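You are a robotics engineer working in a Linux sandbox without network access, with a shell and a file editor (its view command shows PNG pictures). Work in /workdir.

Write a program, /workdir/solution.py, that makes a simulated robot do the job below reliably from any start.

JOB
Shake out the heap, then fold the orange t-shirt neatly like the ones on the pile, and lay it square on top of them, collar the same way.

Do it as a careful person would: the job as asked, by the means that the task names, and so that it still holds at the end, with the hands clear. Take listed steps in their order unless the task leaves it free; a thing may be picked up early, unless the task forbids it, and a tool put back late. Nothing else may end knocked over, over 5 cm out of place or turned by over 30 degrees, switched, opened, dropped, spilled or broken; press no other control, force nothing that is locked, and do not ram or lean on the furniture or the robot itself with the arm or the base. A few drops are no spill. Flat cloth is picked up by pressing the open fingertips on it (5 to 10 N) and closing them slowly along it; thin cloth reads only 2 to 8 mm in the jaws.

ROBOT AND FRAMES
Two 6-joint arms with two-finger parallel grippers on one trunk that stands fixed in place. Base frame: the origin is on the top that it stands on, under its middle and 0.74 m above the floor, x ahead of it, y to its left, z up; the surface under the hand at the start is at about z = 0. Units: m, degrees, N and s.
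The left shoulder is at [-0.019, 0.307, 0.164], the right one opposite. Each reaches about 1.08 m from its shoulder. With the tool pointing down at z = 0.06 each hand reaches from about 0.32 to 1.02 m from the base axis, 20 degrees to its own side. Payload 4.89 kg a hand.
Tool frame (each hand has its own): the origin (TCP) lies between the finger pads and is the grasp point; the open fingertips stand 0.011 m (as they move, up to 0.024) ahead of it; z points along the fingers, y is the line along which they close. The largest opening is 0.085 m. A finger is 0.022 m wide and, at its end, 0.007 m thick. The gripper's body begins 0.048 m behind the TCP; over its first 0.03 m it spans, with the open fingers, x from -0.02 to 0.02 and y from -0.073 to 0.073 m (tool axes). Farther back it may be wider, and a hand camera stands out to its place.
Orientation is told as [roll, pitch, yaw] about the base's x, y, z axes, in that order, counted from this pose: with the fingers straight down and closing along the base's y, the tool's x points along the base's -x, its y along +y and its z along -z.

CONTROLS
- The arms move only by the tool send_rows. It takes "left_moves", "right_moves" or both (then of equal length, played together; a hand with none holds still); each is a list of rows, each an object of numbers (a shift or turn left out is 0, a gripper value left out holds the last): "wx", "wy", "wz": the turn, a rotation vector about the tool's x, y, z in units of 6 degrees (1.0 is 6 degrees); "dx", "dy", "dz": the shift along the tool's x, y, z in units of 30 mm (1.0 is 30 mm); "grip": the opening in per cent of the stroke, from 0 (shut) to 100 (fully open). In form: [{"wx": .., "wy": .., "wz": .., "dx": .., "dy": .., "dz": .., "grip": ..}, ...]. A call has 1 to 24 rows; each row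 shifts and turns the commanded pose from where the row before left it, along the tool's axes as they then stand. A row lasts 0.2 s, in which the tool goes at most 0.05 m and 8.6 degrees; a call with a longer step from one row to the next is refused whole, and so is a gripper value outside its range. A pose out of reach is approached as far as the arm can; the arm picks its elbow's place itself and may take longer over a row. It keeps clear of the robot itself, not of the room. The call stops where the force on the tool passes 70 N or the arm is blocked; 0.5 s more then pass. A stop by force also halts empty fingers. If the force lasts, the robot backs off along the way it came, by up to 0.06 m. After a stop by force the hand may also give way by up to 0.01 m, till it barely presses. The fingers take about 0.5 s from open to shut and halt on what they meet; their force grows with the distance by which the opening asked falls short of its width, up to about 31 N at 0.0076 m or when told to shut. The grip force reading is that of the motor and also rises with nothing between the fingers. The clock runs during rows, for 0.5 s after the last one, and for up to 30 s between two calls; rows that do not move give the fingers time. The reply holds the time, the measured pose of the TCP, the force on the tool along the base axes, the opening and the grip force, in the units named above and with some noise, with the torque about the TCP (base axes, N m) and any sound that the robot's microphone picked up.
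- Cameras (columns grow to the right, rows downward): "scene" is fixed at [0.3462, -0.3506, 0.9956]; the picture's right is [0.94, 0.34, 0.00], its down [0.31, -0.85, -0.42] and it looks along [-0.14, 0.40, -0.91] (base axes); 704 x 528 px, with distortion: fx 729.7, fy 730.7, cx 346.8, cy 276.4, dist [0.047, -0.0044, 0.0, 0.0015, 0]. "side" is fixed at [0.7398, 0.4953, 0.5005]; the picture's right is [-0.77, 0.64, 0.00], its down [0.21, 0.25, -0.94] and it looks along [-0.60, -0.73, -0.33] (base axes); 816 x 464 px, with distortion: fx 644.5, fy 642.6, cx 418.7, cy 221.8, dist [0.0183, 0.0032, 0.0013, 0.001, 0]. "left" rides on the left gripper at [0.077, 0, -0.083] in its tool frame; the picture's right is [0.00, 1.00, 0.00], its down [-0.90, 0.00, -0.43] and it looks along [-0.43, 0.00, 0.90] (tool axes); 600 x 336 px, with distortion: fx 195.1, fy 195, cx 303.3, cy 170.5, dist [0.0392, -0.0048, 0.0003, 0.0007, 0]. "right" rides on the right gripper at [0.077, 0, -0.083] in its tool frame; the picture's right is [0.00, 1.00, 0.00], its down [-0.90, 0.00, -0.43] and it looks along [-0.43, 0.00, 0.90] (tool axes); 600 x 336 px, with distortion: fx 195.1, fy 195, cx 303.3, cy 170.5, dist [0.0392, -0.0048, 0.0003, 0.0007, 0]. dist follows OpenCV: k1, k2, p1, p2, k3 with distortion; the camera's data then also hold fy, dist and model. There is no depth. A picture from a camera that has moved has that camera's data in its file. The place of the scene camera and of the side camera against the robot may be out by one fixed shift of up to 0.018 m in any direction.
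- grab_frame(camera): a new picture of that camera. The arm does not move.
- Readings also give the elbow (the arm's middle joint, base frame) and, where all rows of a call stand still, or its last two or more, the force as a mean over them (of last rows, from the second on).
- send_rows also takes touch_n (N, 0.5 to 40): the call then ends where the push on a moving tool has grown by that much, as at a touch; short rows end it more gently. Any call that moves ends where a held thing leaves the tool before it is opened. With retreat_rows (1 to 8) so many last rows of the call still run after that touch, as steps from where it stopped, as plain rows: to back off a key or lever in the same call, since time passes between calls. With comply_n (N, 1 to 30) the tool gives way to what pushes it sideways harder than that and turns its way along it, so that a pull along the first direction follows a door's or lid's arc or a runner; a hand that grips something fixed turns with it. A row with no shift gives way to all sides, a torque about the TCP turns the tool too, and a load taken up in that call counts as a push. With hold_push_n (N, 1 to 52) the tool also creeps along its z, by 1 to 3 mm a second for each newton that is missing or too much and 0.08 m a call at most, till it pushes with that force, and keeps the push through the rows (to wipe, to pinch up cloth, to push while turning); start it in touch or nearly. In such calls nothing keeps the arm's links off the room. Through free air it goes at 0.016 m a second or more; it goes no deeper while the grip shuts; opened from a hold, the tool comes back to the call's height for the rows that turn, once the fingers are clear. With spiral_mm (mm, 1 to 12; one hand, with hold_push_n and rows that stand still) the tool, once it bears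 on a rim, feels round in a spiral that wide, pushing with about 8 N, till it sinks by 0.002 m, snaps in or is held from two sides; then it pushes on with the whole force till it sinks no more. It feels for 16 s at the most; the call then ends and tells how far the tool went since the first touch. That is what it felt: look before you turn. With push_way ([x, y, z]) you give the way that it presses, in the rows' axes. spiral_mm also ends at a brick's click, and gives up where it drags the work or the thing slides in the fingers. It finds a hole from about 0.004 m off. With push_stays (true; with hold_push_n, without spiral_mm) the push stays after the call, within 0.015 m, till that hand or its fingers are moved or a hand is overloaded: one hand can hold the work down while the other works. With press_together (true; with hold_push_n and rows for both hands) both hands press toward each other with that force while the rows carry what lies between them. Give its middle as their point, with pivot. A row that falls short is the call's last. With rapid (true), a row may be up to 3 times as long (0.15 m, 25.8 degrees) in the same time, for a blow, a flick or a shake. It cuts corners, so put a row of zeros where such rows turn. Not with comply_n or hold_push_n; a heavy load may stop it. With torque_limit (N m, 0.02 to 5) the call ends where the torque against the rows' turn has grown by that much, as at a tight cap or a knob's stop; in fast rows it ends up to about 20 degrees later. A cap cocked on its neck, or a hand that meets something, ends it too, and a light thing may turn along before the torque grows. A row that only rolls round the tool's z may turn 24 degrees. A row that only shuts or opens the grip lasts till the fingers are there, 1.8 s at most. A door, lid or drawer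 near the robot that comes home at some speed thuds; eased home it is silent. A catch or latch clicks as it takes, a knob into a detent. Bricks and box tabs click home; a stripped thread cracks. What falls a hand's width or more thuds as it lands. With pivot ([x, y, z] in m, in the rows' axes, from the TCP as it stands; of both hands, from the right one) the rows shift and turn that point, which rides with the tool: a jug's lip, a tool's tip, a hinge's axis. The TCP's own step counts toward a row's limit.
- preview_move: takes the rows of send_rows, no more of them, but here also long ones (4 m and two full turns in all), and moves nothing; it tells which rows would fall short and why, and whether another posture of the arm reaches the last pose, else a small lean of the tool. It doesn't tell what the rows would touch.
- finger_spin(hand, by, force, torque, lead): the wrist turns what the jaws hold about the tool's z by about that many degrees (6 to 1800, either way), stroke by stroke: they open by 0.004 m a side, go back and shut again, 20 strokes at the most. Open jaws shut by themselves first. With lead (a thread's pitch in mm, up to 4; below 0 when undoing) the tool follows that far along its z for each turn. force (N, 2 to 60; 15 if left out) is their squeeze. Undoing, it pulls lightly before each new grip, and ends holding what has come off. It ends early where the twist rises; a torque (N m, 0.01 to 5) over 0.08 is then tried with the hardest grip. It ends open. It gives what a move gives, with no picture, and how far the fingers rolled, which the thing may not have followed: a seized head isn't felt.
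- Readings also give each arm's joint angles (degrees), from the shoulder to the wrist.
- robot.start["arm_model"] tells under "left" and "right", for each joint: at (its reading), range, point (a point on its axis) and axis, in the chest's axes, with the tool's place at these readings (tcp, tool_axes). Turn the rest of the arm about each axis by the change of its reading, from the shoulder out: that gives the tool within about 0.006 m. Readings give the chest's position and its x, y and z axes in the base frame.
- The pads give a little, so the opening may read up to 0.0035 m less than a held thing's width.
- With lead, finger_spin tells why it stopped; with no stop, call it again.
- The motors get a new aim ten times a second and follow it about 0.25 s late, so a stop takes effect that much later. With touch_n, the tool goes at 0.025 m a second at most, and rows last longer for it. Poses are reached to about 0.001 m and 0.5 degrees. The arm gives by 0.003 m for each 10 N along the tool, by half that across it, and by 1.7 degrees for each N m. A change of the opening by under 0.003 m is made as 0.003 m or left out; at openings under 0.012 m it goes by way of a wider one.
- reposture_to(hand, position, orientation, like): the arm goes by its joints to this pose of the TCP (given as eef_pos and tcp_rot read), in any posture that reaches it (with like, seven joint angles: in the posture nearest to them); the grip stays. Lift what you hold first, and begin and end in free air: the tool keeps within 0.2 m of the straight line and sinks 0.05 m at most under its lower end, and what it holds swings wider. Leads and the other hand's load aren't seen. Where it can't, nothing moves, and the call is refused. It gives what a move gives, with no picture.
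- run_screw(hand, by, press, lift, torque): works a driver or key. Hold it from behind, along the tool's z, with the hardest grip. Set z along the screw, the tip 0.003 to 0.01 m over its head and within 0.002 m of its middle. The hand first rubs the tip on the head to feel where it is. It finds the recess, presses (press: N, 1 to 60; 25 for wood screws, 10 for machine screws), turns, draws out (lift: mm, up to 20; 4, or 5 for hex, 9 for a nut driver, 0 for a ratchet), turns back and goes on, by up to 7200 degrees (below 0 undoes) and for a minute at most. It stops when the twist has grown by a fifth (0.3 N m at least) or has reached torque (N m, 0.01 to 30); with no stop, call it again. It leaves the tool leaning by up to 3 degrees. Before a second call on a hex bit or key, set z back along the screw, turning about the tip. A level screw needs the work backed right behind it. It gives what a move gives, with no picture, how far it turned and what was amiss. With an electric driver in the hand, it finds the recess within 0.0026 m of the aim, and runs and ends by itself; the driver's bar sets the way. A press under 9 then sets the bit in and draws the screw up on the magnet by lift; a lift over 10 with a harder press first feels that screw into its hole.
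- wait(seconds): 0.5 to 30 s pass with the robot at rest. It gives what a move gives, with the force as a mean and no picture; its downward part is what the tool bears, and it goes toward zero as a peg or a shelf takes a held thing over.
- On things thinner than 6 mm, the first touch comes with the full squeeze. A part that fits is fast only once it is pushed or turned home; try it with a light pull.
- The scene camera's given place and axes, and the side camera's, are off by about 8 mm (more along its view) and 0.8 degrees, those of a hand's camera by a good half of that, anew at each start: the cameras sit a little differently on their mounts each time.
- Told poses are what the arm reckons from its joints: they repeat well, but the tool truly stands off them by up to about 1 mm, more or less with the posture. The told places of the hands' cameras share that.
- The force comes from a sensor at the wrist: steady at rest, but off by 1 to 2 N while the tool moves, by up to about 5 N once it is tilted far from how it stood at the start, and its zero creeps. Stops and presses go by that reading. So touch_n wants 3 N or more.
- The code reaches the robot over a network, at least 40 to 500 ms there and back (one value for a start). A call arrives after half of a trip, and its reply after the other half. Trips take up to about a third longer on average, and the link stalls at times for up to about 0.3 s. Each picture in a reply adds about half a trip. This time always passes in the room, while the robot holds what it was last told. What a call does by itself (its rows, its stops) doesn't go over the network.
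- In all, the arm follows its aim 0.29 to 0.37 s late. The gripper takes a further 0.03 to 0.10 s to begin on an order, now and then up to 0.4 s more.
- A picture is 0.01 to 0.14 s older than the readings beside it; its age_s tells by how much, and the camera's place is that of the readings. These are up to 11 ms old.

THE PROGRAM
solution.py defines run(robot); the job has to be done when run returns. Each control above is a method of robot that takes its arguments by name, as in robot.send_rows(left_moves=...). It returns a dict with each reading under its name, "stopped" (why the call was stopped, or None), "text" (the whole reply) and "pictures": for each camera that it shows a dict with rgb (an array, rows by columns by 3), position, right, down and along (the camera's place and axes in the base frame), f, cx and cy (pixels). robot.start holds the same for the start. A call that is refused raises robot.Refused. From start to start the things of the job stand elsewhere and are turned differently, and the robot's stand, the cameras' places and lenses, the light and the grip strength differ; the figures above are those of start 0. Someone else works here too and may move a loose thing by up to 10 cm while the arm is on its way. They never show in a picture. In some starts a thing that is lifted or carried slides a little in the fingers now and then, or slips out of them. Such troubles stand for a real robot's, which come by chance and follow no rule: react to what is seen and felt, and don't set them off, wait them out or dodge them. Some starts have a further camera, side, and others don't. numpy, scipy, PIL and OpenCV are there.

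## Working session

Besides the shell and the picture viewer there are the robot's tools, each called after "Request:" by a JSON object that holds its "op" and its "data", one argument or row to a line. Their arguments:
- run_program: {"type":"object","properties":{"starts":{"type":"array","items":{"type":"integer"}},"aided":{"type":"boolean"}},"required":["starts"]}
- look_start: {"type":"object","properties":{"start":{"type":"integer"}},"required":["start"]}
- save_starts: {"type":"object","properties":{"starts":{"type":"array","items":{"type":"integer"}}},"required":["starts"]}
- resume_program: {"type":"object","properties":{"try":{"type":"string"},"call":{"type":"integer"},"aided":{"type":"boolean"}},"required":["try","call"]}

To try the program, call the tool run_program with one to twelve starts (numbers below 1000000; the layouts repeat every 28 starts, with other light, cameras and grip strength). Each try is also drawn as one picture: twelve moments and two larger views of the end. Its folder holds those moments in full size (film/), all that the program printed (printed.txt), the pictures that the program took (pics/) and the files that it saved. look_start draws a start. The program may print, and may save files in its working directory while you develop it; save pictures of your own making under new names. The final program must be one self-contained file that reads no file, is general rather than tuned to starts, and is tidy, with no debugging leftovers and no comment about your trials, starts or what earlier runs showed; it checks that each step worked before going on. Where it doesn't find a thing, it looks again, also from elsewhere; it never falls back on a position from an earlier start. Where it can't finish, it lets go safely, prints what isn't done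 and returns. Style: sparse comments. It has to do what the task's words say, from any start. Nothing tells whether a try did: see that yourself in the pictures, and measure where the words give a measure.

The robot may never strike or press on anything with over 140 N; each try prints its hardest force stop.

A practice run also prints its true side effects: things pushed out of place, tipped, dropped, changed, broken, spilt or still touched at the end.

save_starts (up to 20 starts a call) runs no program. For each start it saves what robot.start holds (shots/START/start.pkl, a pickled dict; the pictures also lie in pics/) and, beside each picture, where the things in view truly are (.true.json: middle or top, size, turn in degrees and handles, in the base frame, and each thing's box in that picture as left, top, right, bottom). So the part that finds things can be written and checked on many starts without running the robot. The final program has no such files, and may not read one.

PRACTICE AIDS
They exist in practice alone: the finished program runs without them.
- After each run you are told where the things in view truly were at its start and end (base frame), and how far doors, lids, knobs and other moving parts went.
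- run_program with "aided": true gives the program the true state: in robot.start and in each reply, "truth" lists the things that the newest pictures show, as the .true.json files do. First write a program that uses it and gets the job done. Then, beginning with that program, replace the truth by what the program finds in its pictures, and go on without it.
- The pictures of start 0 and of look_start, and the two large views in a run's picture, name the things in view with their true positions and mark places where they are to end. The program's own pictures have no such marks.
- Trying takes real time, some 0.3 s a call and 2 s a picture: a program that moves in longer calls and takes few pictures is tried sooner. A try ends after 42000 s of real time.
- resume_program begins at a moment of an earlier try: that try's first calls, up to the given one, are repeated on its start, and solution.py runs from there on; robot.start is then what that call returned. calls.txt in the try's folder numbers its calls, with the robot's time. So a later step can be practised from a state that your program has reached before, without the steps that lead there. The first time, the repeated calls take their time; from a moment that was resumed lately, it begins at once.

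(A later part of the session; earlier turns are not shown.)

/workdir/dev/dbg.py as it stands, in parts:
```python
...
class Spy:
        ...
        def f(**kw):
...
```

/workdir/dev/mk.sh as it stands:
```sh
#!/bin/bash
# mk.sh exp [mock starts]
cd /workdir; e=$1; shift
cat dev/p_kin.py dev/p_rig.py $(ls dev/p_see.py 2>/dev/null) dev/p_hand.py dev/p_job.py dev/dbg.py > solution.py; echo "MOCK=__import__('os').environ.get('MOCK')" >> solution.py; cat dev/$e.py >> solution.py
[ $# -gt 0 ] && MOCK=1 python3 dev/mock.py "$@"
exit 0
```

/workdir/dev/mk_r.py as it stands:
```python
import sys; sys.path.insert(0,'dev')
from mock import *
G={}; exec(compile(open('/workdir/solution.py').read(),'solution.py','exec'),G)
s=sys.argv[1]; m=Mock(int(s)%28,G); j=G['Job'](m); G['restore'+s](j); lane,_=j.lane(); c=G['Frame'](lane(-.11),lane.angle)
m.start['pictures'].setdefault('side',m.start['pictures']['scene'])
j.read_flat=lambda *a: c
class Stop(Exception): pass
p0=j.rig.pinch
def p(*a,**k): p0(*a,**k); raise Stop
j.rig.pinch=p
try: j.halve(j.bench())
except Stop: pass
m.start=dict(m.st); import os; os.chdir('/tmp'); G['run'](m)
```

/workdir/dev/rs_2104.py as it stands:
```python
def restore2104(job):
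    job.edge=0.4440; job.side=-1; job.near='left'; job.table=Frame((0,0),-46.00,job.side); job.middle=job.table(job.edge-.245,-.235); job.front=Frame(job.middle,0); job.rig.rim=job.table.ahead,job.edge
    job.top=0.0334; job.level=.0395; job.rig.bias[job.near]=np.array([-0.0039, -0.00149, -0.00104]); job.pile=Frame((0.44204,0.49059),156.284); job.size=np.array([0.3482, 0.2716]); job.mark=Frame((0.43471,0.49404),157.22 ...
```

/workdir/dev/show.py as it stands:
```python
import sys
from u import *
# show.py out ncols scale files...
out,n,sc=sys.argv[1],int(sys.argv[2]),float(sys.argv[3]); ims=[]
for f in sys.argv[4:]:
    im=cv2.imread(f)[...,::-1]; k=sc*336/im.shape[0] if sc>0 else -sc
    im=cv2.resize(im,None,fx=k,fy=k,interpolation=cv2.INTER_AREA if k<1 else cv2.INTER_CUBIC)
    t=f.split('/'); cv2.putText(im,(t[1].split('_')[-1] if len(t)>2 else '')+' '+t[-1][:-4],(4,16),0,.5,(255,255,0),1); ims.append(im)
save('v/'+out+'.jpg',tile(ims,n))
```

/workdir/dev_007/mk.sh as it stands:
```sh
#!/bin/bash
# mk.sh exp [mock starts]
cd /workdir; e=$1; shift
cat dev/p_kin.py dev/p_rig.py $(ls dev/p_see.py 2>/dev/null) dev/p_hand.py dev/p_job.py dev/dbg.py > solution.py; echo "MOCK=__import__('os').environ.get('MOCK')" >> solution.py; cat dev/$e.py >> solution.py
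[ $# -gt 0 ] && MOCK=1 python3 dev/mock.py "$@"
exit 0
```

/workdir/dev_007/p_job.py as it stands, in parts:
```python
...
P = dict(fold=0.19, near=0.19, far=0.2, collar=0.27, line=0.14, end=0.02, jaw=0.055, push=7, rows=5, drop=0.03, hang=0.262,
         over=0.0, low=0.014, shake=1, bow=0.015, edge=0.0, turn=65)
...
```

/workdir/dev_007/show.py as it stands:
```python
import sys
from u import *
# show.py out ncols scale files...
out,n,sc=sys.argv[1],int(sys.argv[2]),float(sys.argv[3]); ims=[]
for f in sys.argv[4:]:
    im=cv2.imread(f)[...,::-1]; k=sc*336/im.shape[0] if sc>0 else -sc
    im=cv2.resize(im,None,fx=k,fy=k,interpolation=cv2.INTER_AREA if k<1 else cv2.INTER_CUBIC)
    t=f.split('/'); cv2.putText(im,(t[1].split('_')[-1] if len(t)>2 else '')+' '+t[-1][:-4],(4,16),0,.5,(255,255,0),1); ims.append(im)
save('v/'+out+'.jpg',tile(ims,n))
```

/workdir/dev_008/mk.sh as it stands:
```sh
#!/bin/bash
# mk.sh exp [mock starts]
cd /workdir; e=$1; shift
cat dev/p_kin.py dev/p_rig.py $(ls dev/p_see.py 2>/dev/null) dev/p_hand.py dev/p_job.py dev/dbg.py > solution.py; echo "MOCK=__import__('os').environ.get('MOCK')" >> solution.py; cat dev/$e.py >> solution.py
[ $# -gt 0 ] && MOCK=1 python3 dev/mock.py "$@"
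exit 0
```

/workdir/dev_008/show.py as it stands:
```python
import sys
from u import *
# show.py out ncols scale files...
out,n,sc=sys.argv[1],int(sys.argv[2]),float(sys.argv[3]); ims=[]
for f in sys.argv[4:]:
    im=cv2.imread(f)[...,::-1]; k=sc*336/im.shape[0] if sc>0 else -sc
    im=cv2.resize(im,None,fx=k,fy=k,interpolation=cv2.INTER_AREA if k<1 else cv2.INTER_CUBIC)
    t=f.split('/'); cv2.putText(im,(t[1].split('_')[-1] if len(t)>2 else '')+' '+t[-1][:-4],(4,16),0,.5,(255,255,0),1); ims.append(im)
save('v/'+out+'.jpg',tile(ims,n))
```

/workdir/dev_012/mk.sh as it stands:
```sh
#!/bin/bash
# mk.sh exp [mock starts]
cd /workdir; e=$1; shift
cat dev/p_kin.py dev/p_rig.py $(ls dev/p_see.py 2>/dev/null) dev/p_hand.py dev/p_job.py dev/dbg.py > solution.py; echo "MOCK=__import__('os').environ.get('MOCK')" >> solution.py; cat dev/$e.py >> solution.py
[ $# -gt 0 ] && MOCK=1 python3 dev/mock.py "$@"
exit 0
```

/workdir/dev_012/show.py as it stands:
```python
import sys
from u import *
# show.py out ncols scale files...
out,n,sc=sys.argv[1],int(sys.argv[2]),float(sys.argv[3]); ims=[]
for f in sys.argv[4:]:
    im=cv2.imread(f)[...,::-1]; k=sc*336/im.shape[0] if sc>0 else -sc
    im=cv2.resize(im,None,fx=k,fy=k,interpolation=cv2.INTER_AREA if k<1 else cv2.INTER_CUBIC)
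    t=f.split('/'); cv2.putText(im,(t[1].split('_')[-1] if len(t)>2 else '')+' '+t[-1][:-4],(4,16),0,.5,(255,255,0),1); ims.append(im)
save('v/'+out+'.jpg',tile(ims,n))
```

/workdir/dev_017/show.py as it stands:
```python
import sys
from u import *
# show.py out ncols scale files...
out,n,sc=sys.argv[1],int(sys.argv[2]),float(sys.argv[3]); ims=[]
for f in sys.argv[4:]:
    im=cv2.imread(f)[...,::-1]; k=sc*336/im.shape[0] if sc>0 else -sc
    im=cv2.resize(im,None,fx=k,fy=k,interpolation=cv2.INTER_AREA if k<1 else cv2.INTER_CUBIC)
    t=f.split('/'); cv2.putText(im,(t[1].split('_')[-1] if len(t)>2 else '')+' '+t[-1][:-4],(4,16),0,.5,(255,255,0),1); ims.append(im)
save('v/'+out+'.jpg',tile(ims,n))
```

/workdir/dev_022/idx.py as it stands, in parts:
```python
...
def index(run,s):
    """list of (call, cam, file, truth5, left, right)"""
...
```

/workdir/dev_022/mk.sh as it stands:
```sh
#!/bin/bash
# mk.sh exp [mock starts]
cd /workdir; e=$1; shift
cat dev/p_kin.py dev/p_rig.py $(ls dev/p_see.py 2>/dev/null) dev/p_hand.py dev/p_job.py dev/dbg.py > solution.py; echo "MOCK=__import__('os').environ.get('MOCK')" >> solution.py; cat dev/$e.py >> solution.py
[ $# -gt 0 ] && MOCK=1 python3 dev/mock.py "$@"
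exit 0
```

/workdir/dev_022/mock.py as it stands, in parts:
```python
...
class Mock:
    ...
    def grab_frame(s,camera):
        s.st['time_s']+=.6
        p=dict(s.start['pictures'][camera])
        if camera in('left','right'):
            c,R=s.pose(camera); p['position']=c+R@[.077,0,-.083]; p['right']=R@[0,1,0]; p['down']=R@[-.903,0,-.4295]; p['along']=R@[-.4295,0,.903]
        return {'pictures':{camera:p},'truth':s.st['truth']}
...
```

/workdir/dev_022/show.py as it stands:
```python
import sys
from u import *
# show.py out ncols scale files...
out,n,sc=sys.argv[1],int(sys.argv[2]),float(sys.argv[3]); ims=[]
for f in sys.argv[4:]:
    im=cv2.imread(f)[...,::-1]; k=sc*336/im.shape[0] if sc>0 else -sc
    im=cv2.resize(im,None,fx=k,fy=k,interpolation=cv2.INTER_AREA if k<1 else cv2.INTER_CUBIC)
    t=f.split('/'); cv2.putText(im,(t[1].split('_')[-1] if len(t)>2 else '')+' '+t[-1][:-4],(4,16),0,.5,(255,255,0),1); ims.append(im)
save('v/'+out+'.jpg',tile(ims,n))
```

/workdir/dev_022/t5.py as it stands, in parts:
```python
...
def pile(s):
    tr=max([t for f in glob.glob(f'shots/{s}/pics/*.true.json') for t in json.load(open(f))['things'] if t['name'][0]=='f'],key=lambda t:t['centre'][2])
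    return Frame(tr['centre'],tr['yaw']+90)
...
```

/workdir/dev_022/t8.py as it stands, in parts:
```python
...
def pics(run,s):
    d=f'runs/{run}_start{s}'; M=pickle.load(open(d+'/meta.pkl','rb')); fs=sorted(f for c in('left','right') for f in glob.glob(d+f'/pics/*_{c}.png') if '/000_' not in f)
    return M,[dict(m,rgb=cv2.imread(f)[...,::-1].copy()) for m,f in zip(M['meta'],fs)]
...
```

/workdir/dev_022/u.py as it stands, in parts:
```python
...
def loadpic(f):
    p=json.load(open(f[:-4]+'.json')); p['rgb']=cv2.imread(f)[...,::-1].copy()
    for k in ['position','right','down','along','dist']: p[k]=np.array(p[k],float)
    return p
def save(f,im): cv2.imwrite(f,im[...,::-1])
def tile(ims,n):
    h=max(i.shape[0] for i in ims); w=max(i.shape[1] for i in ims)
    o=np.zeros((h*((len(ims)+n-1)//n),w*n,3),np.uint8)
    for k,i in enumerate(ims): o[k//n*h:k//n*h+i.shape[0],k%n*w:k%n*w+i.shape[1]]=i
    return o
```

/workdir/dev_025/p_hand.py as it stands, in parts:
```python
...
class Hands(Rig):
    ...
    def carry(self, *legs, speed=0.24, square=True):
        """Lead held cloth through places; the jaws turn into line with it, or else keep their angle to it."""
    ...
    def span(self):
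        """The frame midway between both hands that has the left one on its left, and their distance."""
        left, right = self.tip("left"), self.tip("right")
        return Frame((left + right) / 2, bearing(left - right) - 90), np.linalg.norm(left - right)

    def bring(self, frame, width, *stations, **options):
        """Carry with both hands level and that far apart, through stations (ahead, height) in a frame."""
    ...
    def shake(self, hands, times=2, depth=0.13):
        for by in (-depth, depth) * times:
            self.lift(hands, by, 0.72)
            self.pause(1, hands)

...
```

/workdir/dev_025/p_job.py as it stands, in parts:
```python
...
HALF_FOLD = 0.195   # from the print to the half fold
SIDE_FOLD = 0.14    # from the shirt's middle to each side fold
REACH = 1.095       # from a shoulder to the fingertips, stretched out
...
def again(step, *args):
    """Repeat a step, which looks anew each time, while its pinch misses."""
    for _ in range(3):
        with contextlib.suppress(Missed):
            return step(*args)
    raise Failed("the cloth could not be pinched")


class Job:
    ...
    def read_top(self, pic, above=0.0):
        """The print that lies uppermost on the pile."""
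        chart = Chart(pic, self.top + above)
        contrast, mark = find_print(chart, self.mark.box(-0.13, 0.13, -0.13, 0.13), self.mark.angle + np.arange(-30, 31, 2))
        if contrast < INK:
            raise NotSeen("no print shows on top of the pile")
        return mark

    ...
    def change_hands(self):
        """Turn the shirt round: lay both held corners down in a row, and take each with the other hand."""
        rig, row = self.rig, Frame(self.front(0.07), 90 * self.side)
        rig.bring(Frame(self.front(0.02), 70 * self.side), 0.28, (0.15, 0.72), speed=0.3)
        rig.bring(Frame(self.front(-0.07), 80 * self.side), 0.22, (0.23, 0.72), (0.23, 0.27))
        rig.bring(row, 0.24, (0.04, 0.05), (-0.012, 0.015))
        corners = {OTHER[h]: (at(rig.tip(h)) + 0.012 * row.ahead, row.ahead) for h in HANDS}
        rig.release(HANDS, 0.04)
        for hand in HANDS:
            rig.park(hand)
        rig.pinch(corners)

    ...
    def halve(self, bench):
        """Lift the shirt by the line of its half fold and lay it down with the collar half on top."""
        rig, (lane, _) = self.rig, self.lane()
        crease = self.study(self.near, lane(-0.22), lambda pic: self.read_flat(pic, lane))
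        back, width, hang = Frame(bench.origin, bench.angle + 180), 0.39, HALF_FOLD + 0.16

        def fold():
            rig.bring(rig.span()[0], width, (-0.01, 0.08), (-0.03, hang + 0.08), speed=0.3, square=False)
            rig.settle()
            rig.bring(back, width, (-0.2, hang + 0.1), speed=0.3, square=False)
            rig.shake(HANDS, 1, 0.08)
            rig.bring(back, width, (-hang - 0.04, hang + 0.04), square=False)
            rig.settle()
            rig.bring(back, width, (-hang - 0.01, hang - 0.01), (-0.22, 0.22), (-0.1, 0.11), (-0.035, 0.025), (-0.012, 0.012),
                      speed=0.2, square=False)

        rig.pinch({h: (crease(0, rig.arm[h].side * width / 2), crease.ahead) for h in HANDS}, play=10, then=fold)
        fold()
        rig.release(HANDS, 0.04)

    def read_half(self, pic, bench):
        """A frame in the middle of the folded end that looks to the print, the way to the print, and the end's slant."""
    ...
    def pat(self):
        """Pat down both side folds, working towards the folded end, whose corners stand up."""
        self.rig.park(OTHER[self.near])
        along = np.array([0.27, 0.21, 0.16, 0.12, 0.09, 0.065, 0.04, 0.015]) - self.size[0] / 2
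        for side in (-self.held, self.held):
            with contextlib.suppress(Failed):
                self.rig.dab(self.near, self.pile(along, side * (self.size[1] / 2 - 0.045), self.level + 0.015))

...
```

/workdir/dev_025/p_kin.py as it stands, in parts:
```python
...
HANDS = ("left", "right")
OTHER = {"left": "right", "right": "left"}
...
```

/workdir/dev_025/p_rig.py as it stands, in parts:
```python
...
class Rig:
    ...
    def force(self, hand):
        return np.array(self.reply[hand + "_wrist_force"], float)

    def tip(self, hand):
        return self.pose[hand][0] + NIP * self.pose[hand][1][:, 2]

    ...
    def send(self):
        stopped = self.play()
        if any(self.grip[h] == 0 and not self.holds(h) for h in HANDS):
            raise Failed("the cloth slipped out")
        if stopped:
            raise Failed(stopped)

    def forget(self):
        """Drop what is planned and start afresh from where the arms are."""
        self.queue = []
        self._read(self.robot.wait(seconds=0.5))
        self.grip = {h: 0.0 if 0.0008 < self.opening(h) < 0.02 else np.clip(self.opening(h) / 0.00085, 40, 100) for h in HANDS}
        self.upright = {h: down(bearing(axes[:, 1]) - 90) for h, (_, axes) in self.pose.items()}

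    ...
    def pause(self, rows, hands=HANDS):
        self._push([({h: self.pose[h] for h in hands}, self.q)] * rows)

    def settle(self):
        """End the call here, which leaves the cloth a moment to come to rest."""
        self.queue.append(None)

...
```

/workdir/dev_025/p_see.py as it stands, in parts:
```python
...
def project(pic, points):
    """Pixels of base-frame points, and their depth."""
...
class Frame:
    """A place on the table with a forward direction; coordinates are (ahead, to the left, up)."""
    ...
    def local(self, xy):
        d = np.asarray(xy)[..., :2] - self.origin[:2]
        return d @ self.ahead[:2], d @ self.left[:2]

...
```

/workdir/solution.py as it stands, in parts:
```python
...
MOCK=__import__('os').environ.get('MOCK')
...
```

```bash
cd /workdir; ls runs/026_start2104/pics/*.png | tr '\n' ' '; cat > dev/rw.py <<'EOF'
import sys
from t8 import *
# rw.py DIR x y angle cams [n]: contrast-raised top views of the bench in all pictures of those cameras
d='runs/'+sys.argv[1]; f=Frame((float(sys.argv[2]),float(sys.argv[3])),float(sys.argv[4])); ims=[]
for c in sys.argv[5].split(','):
  for fn in sorted(glob.glob(d+f'/pics/*_{c}.png'))[-int(sys.argv[6]):]:
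    p=loadpic(fn); r=.0015; a,b=np.meshgrid(np.arange(290,-50,-1)*r,np.arange(225,-225,-1)*r,indexing='ij')
    u,v=project(p,f(a,b,.008)); im=cv2.remap(p['rgb'],u.astype('f4'),v.astype('f4'),cv2.INTER_CUBIC)
    g=cv2.GaussianBlur(im[...,0].astype('f4'),(0,0),1.2); k=np.median(g[150:250,150:300]); im=np.clip((g/k-1)*450+140,0,255).astype(np.uint8); im=np.dstack([im]*3)
    cv2.putText(im,fn.split('/')[-1][:-4],(6,20),0,.6,(255,0,0),2); ims.append(im)
save('v/a.jpg',tile(ims,4))
EOF
python3 dev/rw.py 026_start2104 .52 -.1 134 scene 7; python3 dev/show.py b 3 1 $(ls runs/026_start2104/pics/*_side.png | tail -7)
```

```text
runs/026_start2104/pics/095_scene.png runs/026_start2104/pics/096_side.png runs/026_start2104/pics/100_scene.png runs/026_start2104/pics/101_side.png runs/026_start2104/pics/103_scene.png runs/026_start2104/pics/104_side.png runs/026_start2104/pics/108_scene.png runs/026_start2104/pics/109_side.png runs/026_start2104/pics/111_scene.png runs/026_start2104/pics/112_side.png runs/026_start2104/pics/116_scene.png runs/026_start2104/pics/117_side.png runs/026_start2104/pics/120_scene.png runs/026_start2104/pics/121_side.png 
```

View /workdir/v/a.jpg

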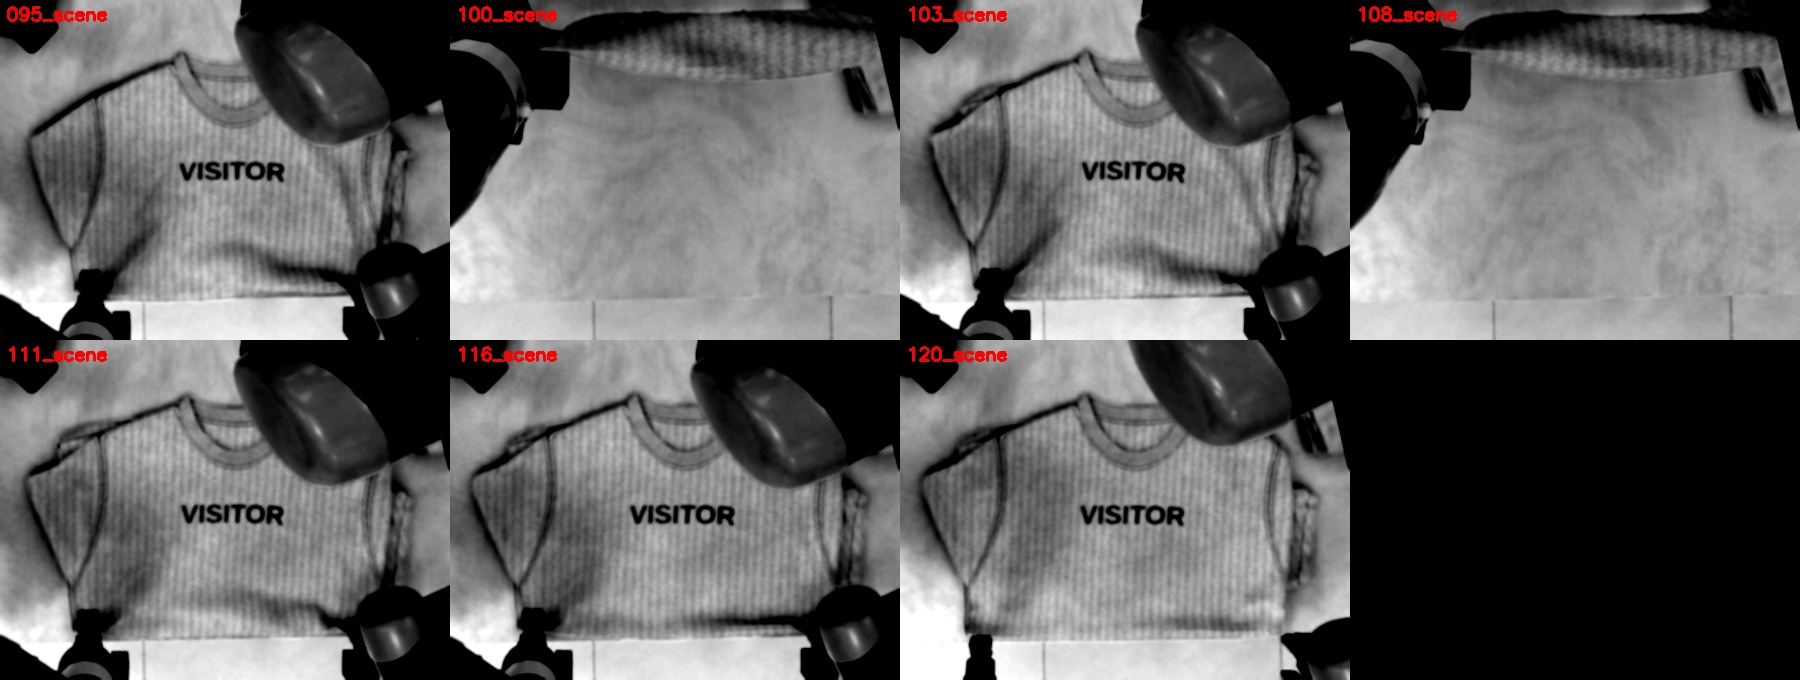

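View /workdir/v/b.jpg

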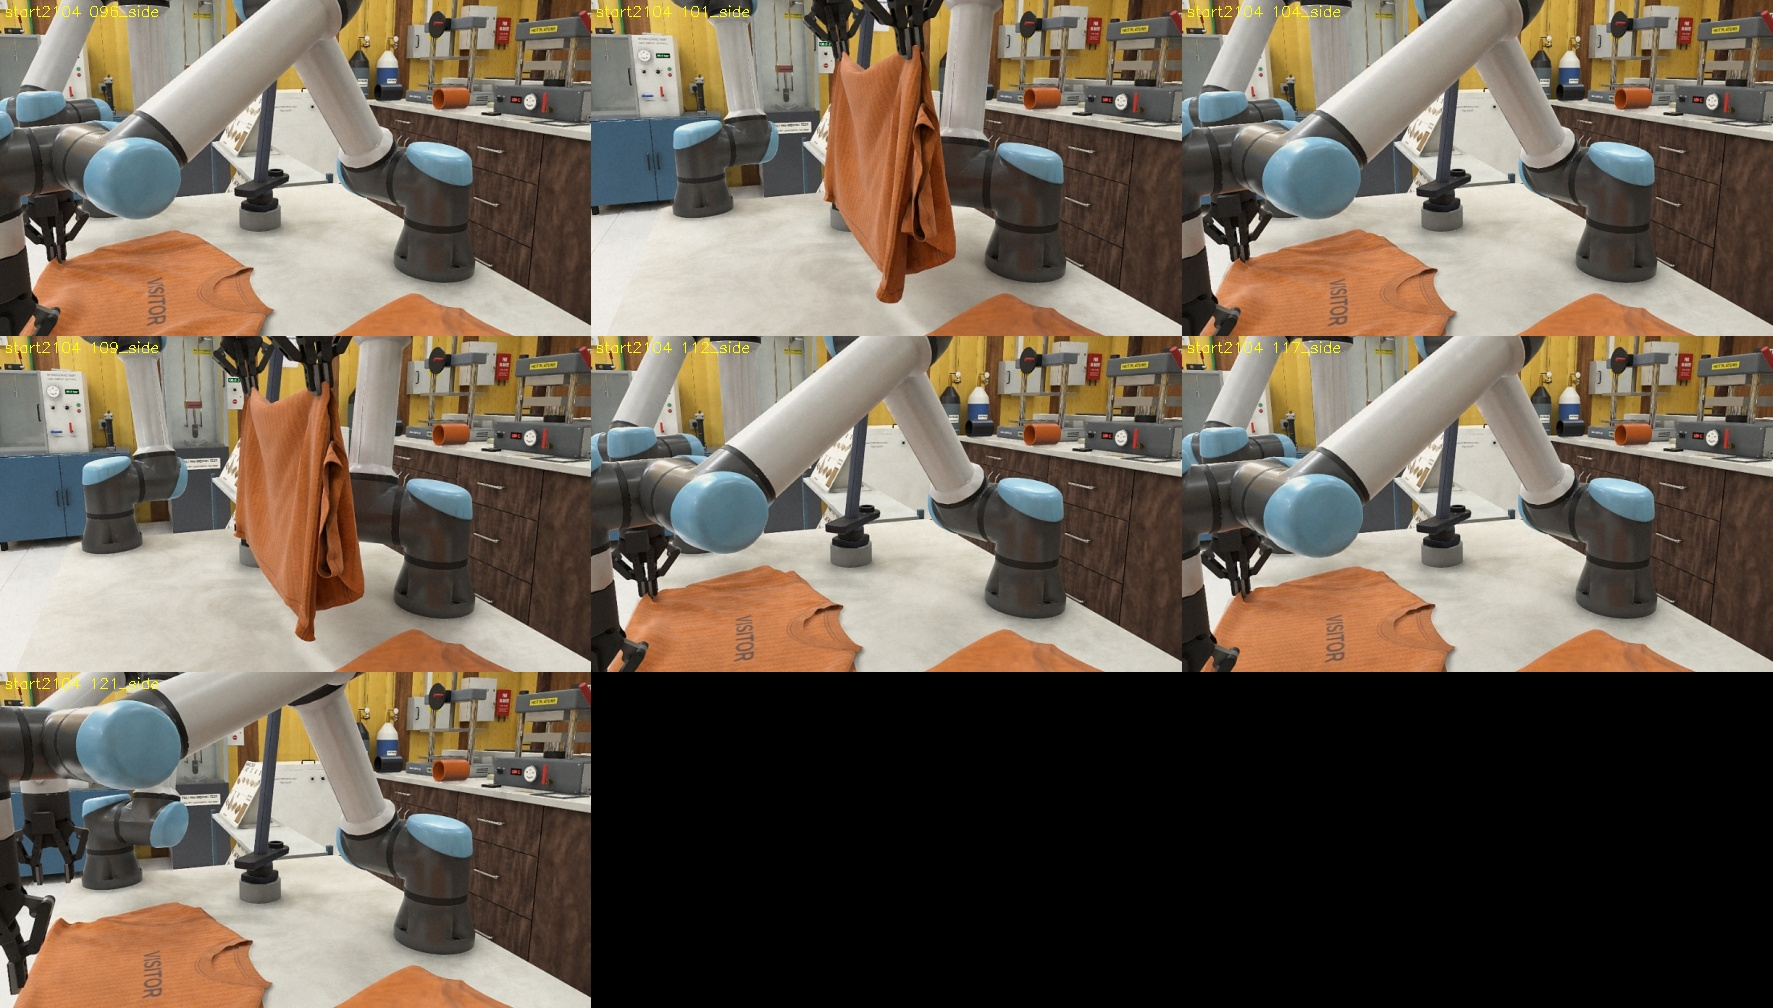

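```bash
cd /workdir && python3 - <<'EOF'
p='dev/p_job.py'; s=open(p).read()
old=s[s.index("        back, width, hang = Frame(bench.origin"):s.index("        fold()\n        rig.release(HANDS, 0.04)\n")]
new='''        back, taut, hang = Frame(bench.origin, bench.angle + 180), 0.41, HALF_FOLD + 0.16

        def fold():
            rig.bring(rig.span()[0], taut, (-0.01, 0.08), (-0.03, hang + 0.08), speed=0.3, square=False)
            rig.settle()
            rig.bring(back, taut, (-0.2, hang + 0.1), speed=0.3, square=False)
            rig.shake(HANDS, 1, 0.08)
            rig.bring(back, taut, (-hang - 0.04, hang + 0.04), square=False)
            rig.pause(5)
            rig.settle()
            # Both halves touch down early and are dragged a little, so that neither keeps any slack.
            rig.bring(back, taut, (-hang - 0.035, hang), (0.008 - hang, hang - 0.045), (-0.22, 0.22), (-0.1, 0.11),
                      (-0.035, 0.025), (-0.012, 0.012), speed=0.2, square=False)

        rig.pinch({h: (crease(0, rig.arm[h].side * (taut / 2 - 0.01)), crease.ahead) for h in HANDS}, play=10, then=fold)
'''
s=s.replace(old,new); open(p,'w').write(s)
EOF
cat dev/rs_2104.py dev/rs_2115.py > dev/r4.py && cat >> dev/r4.py <<'EOF'
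def run(robot):
    import pickle,traceback
    out=_sys.stdout; _sys.stdout=open('log.txt','w')
    spy=Spy(robot); job=Job(spy); rig=job.rig; notes=[]
    restore2104(job); rig.forget()
    def snap(*cams):
        rig.send()
        for c in cams: spy.grab_frame(camera=c)
    bench=job.bench(); back=Frame(bench.origin,bench.angle+180)
    def note(tag,f=back):
        rig.send(); t=spy.tr; P=np.array(t['own_corners'][:2]+[t['neck']]+[rig.tip(h) for h in HANDS]); a,b=f.local(P)
        notes.append('%s '%tag+' '.join('%s(%.3f %.3f %.3f)'%(n,x,y,z) for n,x,y,z in zip('hHNLR',a,b,P[:,2]))+' top %.3f pull %.1f'%(t['top_z'],(rig.force('right')-rig.force('left'))@back.left/2))
    study,pinch,release=job.study,rig.pinch,rig.release
    def rel(*a): note('laid'); snap('scene'); release(*a)
    rig.release=rel
    try:
        job.study=lambda *a: back; rig.pinch=lambda *a,**k: None
        job.halve(bench); job.study,rig.pinch=study,pinch
        if MOCK: job.read_half=lambda p,b: (bench,.19,0); job.read_top=lambda *a: job.mark
        again(job.stack,bench); job.pat()
        m=job.study(job.near,job.pile.origin,lambda p: job.read_top(p,.025)); notes.append(str([spy.tr['top_z'],np.round(job.mark.local(m.origin),3),round(m.angle-job.mark.angle,1)])); notes.append(str(np.round(job.pile.local(np.array(spy.tr['corners'])),3)))
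    except Exception as e:
        traceback.print_exc(file=_sys.stdout); notes.append('FAILED %r'%e)
    _sys.stdout.close(); _sys.stdout=out; print('\n'.join(notes))
EOF
dev/mk.sh r4; MOCK=1 python3 dev/mk_r.py 2104
```

```text
laid h(-0.499 -0.071 0.004) H(-0.395 -0.042 0.002) N(-0.295 -0.091 0.005) L(-0.012 0.205 0.012) R(-0.012 -0.205 0.012) top 0.144 pull 0.0
laid h(-0.499 -0.071 0.004) H(-0.395 -0.042 0.002) N(-0.295 -0.091 0.005) L(-0.521 0.211 0.068) R(-0.289 0.306 0.067) top 0.144 pull 0.0
[0.144, array([0., 0.]), 0.0]
[[0.015 0.004 0.148 0.204]
 [0.518 0.365 0.314 0.524]]
```

Request:
{"op": "resume_program", "data": {
  "try": "025_start2104",
  "call": 66,
  "aided": true
}}

```text
start 2104: the program ran to its end; ended at 259 s after 24 calls; force stops 0; side effects: none; picture: runs/027_start2104/film.png
truly, at the start (base frame, m): orange t-shirt middle [0.194, 0.149, 0.044], its own corners (two of the hem, then the upper outer ends) [[0.122, 0.21, 0.004], [0.215, 0.155, 0.002], [0.048, 0.117, 0.012], [0.187, 0.24, 0.001]], the middle of its top edge [0.249, 0.049, 0.005], 12% lying open; folded orange t-shirt middle [0.441, 0.491, 0.029], turned 67.0 degrees; folded orange t-shirt middle [0.442, 0.491, 0.009], turned 64.0 degrees
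truly, at the end (base frame, m): orange t-shirt middle [0.457, 0.48, 0.052], its own corners (two of the hem, then the upper outer ends) [[0.307, 0.522, 0.041], [0.342, 0.567, 0.041], [0.428, 0.418, 0.044], [0.404, 0.564, 0.049]], the middle of its top edge [0.306, 0.564, 0.041], 27% lying open; folded orange t-shirt middle [0.441, 0.491, 0.029], turned 67.0 degrees; folded orange t-shirt middle [0.442, 0.491, 0.009], turned 64.0 degrees
laid h(-0.288 -0.253 0.002) H(-0.282 0.219 0.005) N(-0.333 0.027 0.002) L(-0.011 0.206 0.014) R(-0.012 -0.204 0.014) top 0.044 pull 0.1
laid h(-0.595 0.279 0.041) H(-0.603 0.335 0.041) N(-0.625 0.306 0.041) L(-0.522 0.209 0.068) R(-0.293 0.304 0.068) top 0.107 pull 0.1
[0.089, array([-0.007, -0.003]), np.float64(-5.6)]
[[-0.178 -0.134  0.14   0.143]
 [ 0.124 -0.136 -0.132  0.147]]
```

```bash
cd /workdir; ls runs/027_start2104/pics/*.png | tr '\n' ' '; python3 dev/show.py b 2 1.6 $(ls runs/027_start2104/pics/*.png | tail -4); cut -c1-170 runs/027_start2104/log.txt
```

```text
runs/027_start2104/pics/096_scene.png runs/027_start2104/pics/099_left.png runs/027_start2104/pics/108_scene.png runs/027_start2104/pics/119_left.png   1 wait0 secon t=184.1 r=20  |l 0.507 0.063 0.028 F0.4,-0.7,7.0 o4.5 |r 0.236 -0.218 0.027 F0.0,1.3,6.6 o8.8 open [0.54]
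  2 send8 rapid t=187.5 r=77  |l 0.487 0.095 0.451 F-0.4,-0.3,-1.0 o4.5 |r 0.208 -0.206 0.451 F1.0,0.5,-0.6 o3.5 open [0.1]
  3 send16 rapid t=191.6 r=130  |l 0.393 0.325 0.414 F-0.1,-1.0,-0.1 o4.5 |r 0.098 0.038 0.415 F0.9,0.3,0.0 o3.5 open [0.1]
  4 send14 t=195.1 r=182  |l 0.660 0.051 0.034 F-1.6,0.9,7.1 o4.5 |r 0.365 -0.233 0.034 F-1.4,1.1,5.5 o3.5 open [0.5]
  5 grab_frame scene
      T [[0.138, -0.069, 0.002], [0.481, 0.255, 0.005], [0.632, 0.248, 0.024], [0.177, -0.109, 0.006]] [0.308, 0.158, 0.002] open 0.5 top 0.042
  6 send3 t=198.1 r=229  |l 0.660 0.051 0.035 F0.1,-0.2,0.3 o40.5 |r 0.364 -0.233 0.034 F0.3,0.3,-0.1 o40.5 open [0.51]
  7 send12 rapid t=201.3 r=244  |l 0.415 -0.039 0.399 F-0.1,-0.8,0.1 o85.3 |r 0.419 -0.497 0.380 F0.1,0.3,-0.4 o40.5 open [0.51]
  8 grab_frame left
      T [[0.139, -0.069, 0.002], [0.481, 0.254, 0.005], [0.633, 0.247, 0.023], [0.177, -0.11, 0.005]] [0.309, 0.157, 0.002] open 0.51 top 0.035
  9 send10 rapid t=206.7 r=257  |l 0.248 0.004 0.026 F0.2,-0.2,1.5 o55.3 |r 0.428 -0.176 0.025 F-0.2,0.0,1.9 o55.5 open [0.51]
 10 send7 hold_ t=214.6 r=411  |l 0.249 0.003 0.029 F1.0,-1.1,5.7 o6.5 |r 0.428 -0.176 0.028 F1.6,0.5,7.6 o5.3 open [0.49]
 11 send14 rapid t=218.8 r=508  |l 0.302 0.064 0.575 F0.1,-0.3,-1.0 o6.0 |r 0.478 -0.123 0.575 F0.6,0.7,0.1 o4.7 open [0.07]
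 12 send17 t=222.9 r=611  |l 0.326 0.452 0.588 F0.3,-0.7,-0.5 o6.0 |r 0.541 0.336 0.579 F0.9,1.3,1.8 o4.5 open [0.08]
 13 send8 rapid t=225.2 r=685  |l 0.400 0.678 0.322 F0.2,-1.0,-0.1 o6.0 |r 0.592 0.501 0.324 F0.9,2.0,2.6 o4.5 open [0.15]
 14 send16 t=229.1 r=781  |l 0.307 0.421 0.088 F0.4,0.6,0.4 o6.0 |r 0.533 0.318 0.088 F0.6,0.7,0.6 o4.0 open [0.25]
 15 grab_frame scene
      T [[0.307, 0.522, 0.041], [0.342, 0.567, 0.041], [0.427, 0.418, 0.045], [0.404, 0.564, 0.049]] [0.306, 0.562, 0.041] open 0.25 top 0.107
 16 send3 t=230.8 r=802  |l 0.307 0.421 0.088 F0.3,0.0,0.5 o40.0 |r 0.533 0.318 0.088 F0.9,0.0,0.5 o40.0 open [0.26]
 17 send19 rapid t=235.4 r=808  |l 0.391 0.613 0.121 F-0.4,-0.2,0.8 o45.2 |r 0.418 -0.499 0.382 F0.1,0.0,0.0 o40.0 open [0.26]
 18 send22 t=240.6 r=859  |l 0.528 0.552 0.120 F-0.2,-0.1,0.0 o45.2 |r 0.418 -0.499 0.382 F0.2,0.1,-0.3 o40.0 open [0.26]
 19 send22 t=245.7 r=967  |l 0.625 0.510 0.171 F-0.1,-0.2,-0.2 o45.2 |r 0.418 -0.499 0.382 F0.1,0.1,-0.3 o40.0 open [0.26]
 20 send6 rapid t=247.6 r=970  |l 0.318 0.445 0.120 F-0.3,0.0,0.3 o45.2 |r 0.418 -0.499 0.382 F0.1,0.1,-0.3 o40.0 open [0.26]
 21 send22 t=252.8 r=1034  |l 0.455 0.386 0.121 F-0.1,-0.3,-0.3 o45.2 |r 0.418 -0.499 0.382 F0.3,0.0,-0.1 o40.0 open [0.26]
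 22 send22 t=257.9 r=1082  |l 0.551 0.343 0.171 F0.3,0.0,-0.3 o45.2 |r 0.418 -0.499 0.382 F0.5,0.2,-0.1 o40.0 open [0.27]
 23 send3 rapid t=259.3 r=1082  |l 0.494 0.500 0.400 F0.1,-0.3,0.1 o85.3 |r 0.418 -0.499 0.382 F0.6,0.2,0.0 o40.0 open [0.27]
 24 grab_frame left
      T [[0.307, 0.522, 0.041], [0.342, 0.567, 0.041], [0.428, 0.418, 0.044], [0.404, 0.564, 0.049]] [0.306, 0.564, 0.041] open 0.27 top 0.089
```

View /workdir/v/b.jpg

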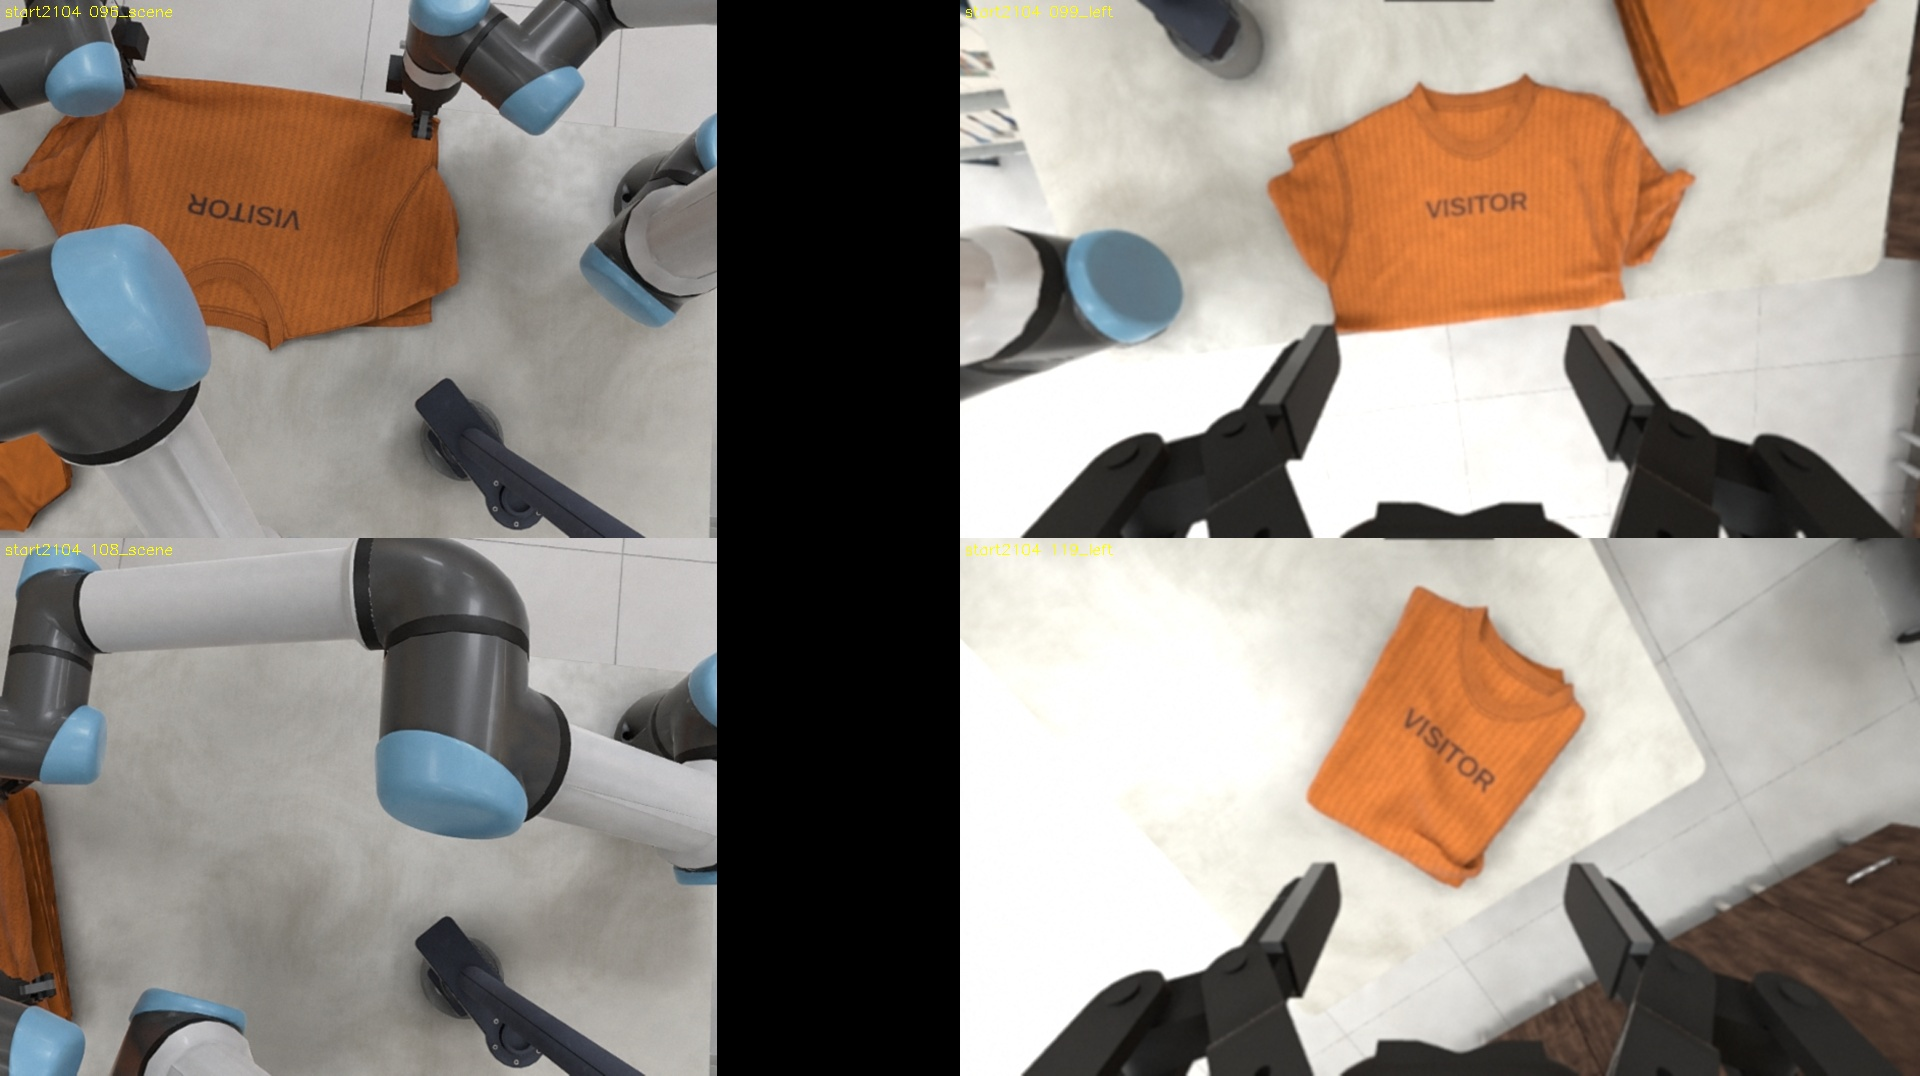

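```bash
cd /workdir; cat dev/rs_2104.py > dev/r5.py && cat >> dev/r5.py <<'EOF'
VARS=[('even',dict(even=1,k=0)),('slow',dict(speed=.16,k=0)),('mid',dict(speed=.36,k=.1,taut=.262)),('lift',dict(k=.1,taut=.262,wait=0)),('even-fast',dict(even=1,k=0,speed=.72,taut=.262))]
def run(robot):
    import pickle,traceback
    out=_sys.stdout; _sys.stdout=open('log.txt','w')
    spy=Spy(robot); job=self=Job(spy); rig=job.rig; notes=[]
    restore2104(job); rig.forget()
    def snap(*cams):
        rig.send()
        for c in cams: spy.grab_frame(camera=c)
    bench=job.bench(); back=Frame(bench.origin,bench.angle+180); true=Frame((.441,.491),157)
    def note(tag):
        rig.send(); t=spy.tr; P=np.array(t['corners']+t['own_corners']+[t['neck']]+[rig.tip(h) for h in HANDS]); a,b=true.local(P)
        notes.append('%s '%tag+' '.join('%s(%.0f %.0f %.0f)'%(n,1e3*x,1e3*y,1e3*z) for n,x,y,z in zip('cccchHSsNLR',a,b,P[:,2]))+' top %.3f'%t['top_z'])
    study,pinch=job.study,rig.pinch
    try:
        job.study=lambda *a: back; rig.pinch=lambda *a,**k: None
        job.halve(bench); job.study,rig.pinch=study,pinch
        if MOCK: job.read_half=lambda p,b: (bench,.19,0); job.read_top=lambda *a: job.mark
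        held, top = self.held, self.level
        half, to_print, slant = self.study(self.near, bench(0.17, 0.03 * held), lambda pic: self.read_half(pic, bench))
        collar, inset, width = "left" if held > 0 else "right", 0.02 - slant * held * SIDE_FOLD, 0.25
        spots = {collar: half(inset + width, held * SIDE_FOLD), OTHER[collar]: half(inset, held * SIDE_FOLD)}
        by_print = self.pile.local(self.mark.origin)[0] - to_print
        middle = (by_print - self.size[0] / 2) / 2 + inset + width / 2 + 0.001
        lane = Frame(self.pile(middle, -held * self.size[1] / 2), self.pile.angle - 90 * held)
        hang, over = 0.247, {collar: 0.015, OTHER[collar]: 0.031}
        def fold(even=0,k=.26,speed=None,taut=.25,wait=4,tag=None):
            def within_reach(h, ahead, height, aside=0.0):
                places = lane(ahead - np.arange(0, 0.2, 0.002), np.full(100, rig.arm[h].side * taut / 2 + aside), top + height)
                return places[(np.linalg.norm(places - rig.arm[h].base, axis=1) < REACH).argmax()]
            lacks = {h: over[h] - lane.local(within_reach(h, over[h], hang + over[h]))[0] for h in HANDS}
            short, drift = max(lacks.values()), k * (lacks["left"] - lacks["right"])
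            cap={h: over[h]-even*(short-.016)*(h=='left') for h in HANDS}
            def outward(by):
                return {h: within_reach(h, min(over[h] - by,cap[h]), hang + over[h] + by, -drift) for h in HANDS}
            def homeward(t, bow):
                ahead, height = (0.019 - self.size[1]) * t, 0.028 * t + bow
                return {h: within_reach(h, min(ahead + over[h] * (1 - t),cap[h]), height + (hang + over[h]) * (1 - t), drift * (t - 1)) for h in HANDS}
            rig.bring(rig.span()[0], taut, (0.02, 0.12), (0.08, 0.56), speed=0.3, square=False)
            rig.shake(HANDS, 1, 0.06)
            rig.settle()
            rig.bring(lane, taut, (-0.22, top + 0.53), square=False)
            rig.pause(5)
            rig.settle()
            if tag==VARS[0][0]: snap('side')
            rig.carry(outward(0.21), outward(short), outward(0), speed=speed or 7 * short, square=False)
            if wait:
                rig.pause(wait); rig.settle()
                if tag: note(tag+' out'); snap('side')
            else: rig.settle()
            rig.carry(homeward(0.2, -0.0105), homeward(0.5, 0.0075), homeward(0.8, 0.015), homeward(1, 0), speed=0.12, square=False)
        rig.pinch({h: (spots[h], half.left) for h in HANDS}, play=10, then=fold, thick=collar)
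        for tag,v in VARS:
            fold(tag=tag,**v); note(tag+' LAID'); snap('left','right','side')
    except Exception as e:
        traceback.print_exc(file=_sys.stdout); notes.append('FAILED %r'%e)
    _sys.stdout.close(); _sys.stdout=out; print('\n'.join(notes))
EOF
dev/mk.sh r5; MOCK=1 python3 dev/mk_r.py 2104 | awk '{print $1,$2,$(NF-7),$(NF-6),$(NF-5),$(NF-4),$(NF-3),$(NF-2)}'
```

```text
even out L(91 -88 302) R(-159 -85 318)
even LAID L(93 116 68) R(-157 119 68)
slow out L(90 -152 302) R(-159 -85 318)
slow LAID L(93 116 67) R(-157 119 68)
mid out L(104 -152 301) R(-157 -85 318)
mid LAID L(99 116 68) R(-163 119 68)
lift LAID L(99 116 68) R(-163 119 68)
even-fast out L(97 -88 301) R(-165 -85 318)
even-fast LAID L(99 116 68) R(-163 119 68)
```

Request:
{"op": "resume_program", "data": {
  "try": "025_start2104",
  "call": 66,
  "aided": true
}}

```text
start 2104: the program ran to its end; ended at 277 s after 49 calls; force stops 0; side effects: visitor tee is still touched; picture: runs/028_start2104/film.png
truly, at the start (base frame, m): orange t-shirt middle [0.194, 0.149, 0.044], its own corners (two of the hem, then the upper outer ends) [[0.122, 0.21, 0.004], [0.215, 0.155, 0.002], [0.048, 0.117, 0.012], [0.187, 0.24, 0.001]], the middle of its top edge [0.249, 0.049, 0.005], 12% lying open; folded orange t-shirt middle [0.441, 0.491, 0.029], turned 67.0 degrees; folded orange t-shirt middle [0.442, 0.491, 0.009], turned 64.0 degrees
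truly, at the end (base frame, m): orange t-shirt middle [0.462, 0.47, 0.055], its own corners (two of the hem, then the upper outer ends) [[0.304, 0.523, 0.041], [0.356, 0.515, 0.041], [0.445, 0.407, 0.04], [0.417, 0.556, 0.048]], the middle of its top edge [0.308, 0.563, 0.041], 24% lying open; folded orange t-shirt middle [0.44, 0.491, 0.029], turned 67.0 degrees; folded orange t-shirt middle [0.442, 0.491, 0.009], turned 64.0 degrees
even out c(-146 4 46) c(-159 -143 145) c(172 -110 246) c(93 -1 46) h(129 -80 190) H(93 -1 46) S(-39 76 46) s(40 -58 113) N(149 -101 172) L(95 -88 301) R(-156 -86 319) top 0.328
even LAID c(-174 118 60) c(-160 -121 87) c(138 -116 50) c(142 129 75) h(133 23 41) H(97 -1 41) S(-45 80 42) s(39 -19 57) N(148 -16 41) L(97 115 68) R(-154 119 68) top 0.108
slow out c(-71 50 50) c(-182 -168 87) c(160 -196 245) c(88 -40 41) h(125 -153 188) H(88 -40 41) S(-46 40 49) s(39 -127 115) N(138 -182 171) L(93 -152 301) R(-157 -83 317) top 0.331
slow LAID c(-168 124 50) c(-193 -152 60) c(116 -144 44) c(140 127 84) h(137 26 41) H(87 -36 41) S(-45 43 40) s(38 -27 54) N(149 -13 41) L(96 116 68) R(-155 118 68) top 0.092
mid out c(-76 57 44) c(-185 -163 88) c(173 -192 243) c(90 -43 53) h(133 -152 188) H(91 -46 41) S(-40 54 45) s(46 -116 118) N(149 -177 171) L(106 -153 301) R(-155 -86 317) top 0.329
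mid LAID c(-177 120 73) c(-195 -134 63) c(127 -138 49) c(149 127 75) h(136 22 41) H(93 -43 41) S(-40 55 40) s(35 -30 53) N(153 -15 41) L(104 115 69) R(-162 120 69) top 0.096
lift LAID c(-178 121 74) c(-168 -133 78) c(125 -135 50) c(148 127 75) h(136 22 41) H(101 -33 41) S(-28 75 40) s(43 -25 57) N(152 -16 41) L(103 115 68) R(-161 120 69) top 0.098
even-fast out c(-152 -2 44) c(-179 -131 91) c(174 -111 246) c(86 13 41) h(128 -81 190) H(86 13 41) S(-37 74 46) s(36 -69 118) N(151 -98 172) L(98 -88 302) R(-163 -84 316) top 0.324
even-fast LAID c(-180 117 60) c(-178 -122 78) c(157 -94 44) c(148 129 74) h(139 24 41) H(88 11 41) S(-37 76 40) s(47 -50 48) N(151 -14 41) L(103 117 68) R(-160 119 69) top 0.101
```

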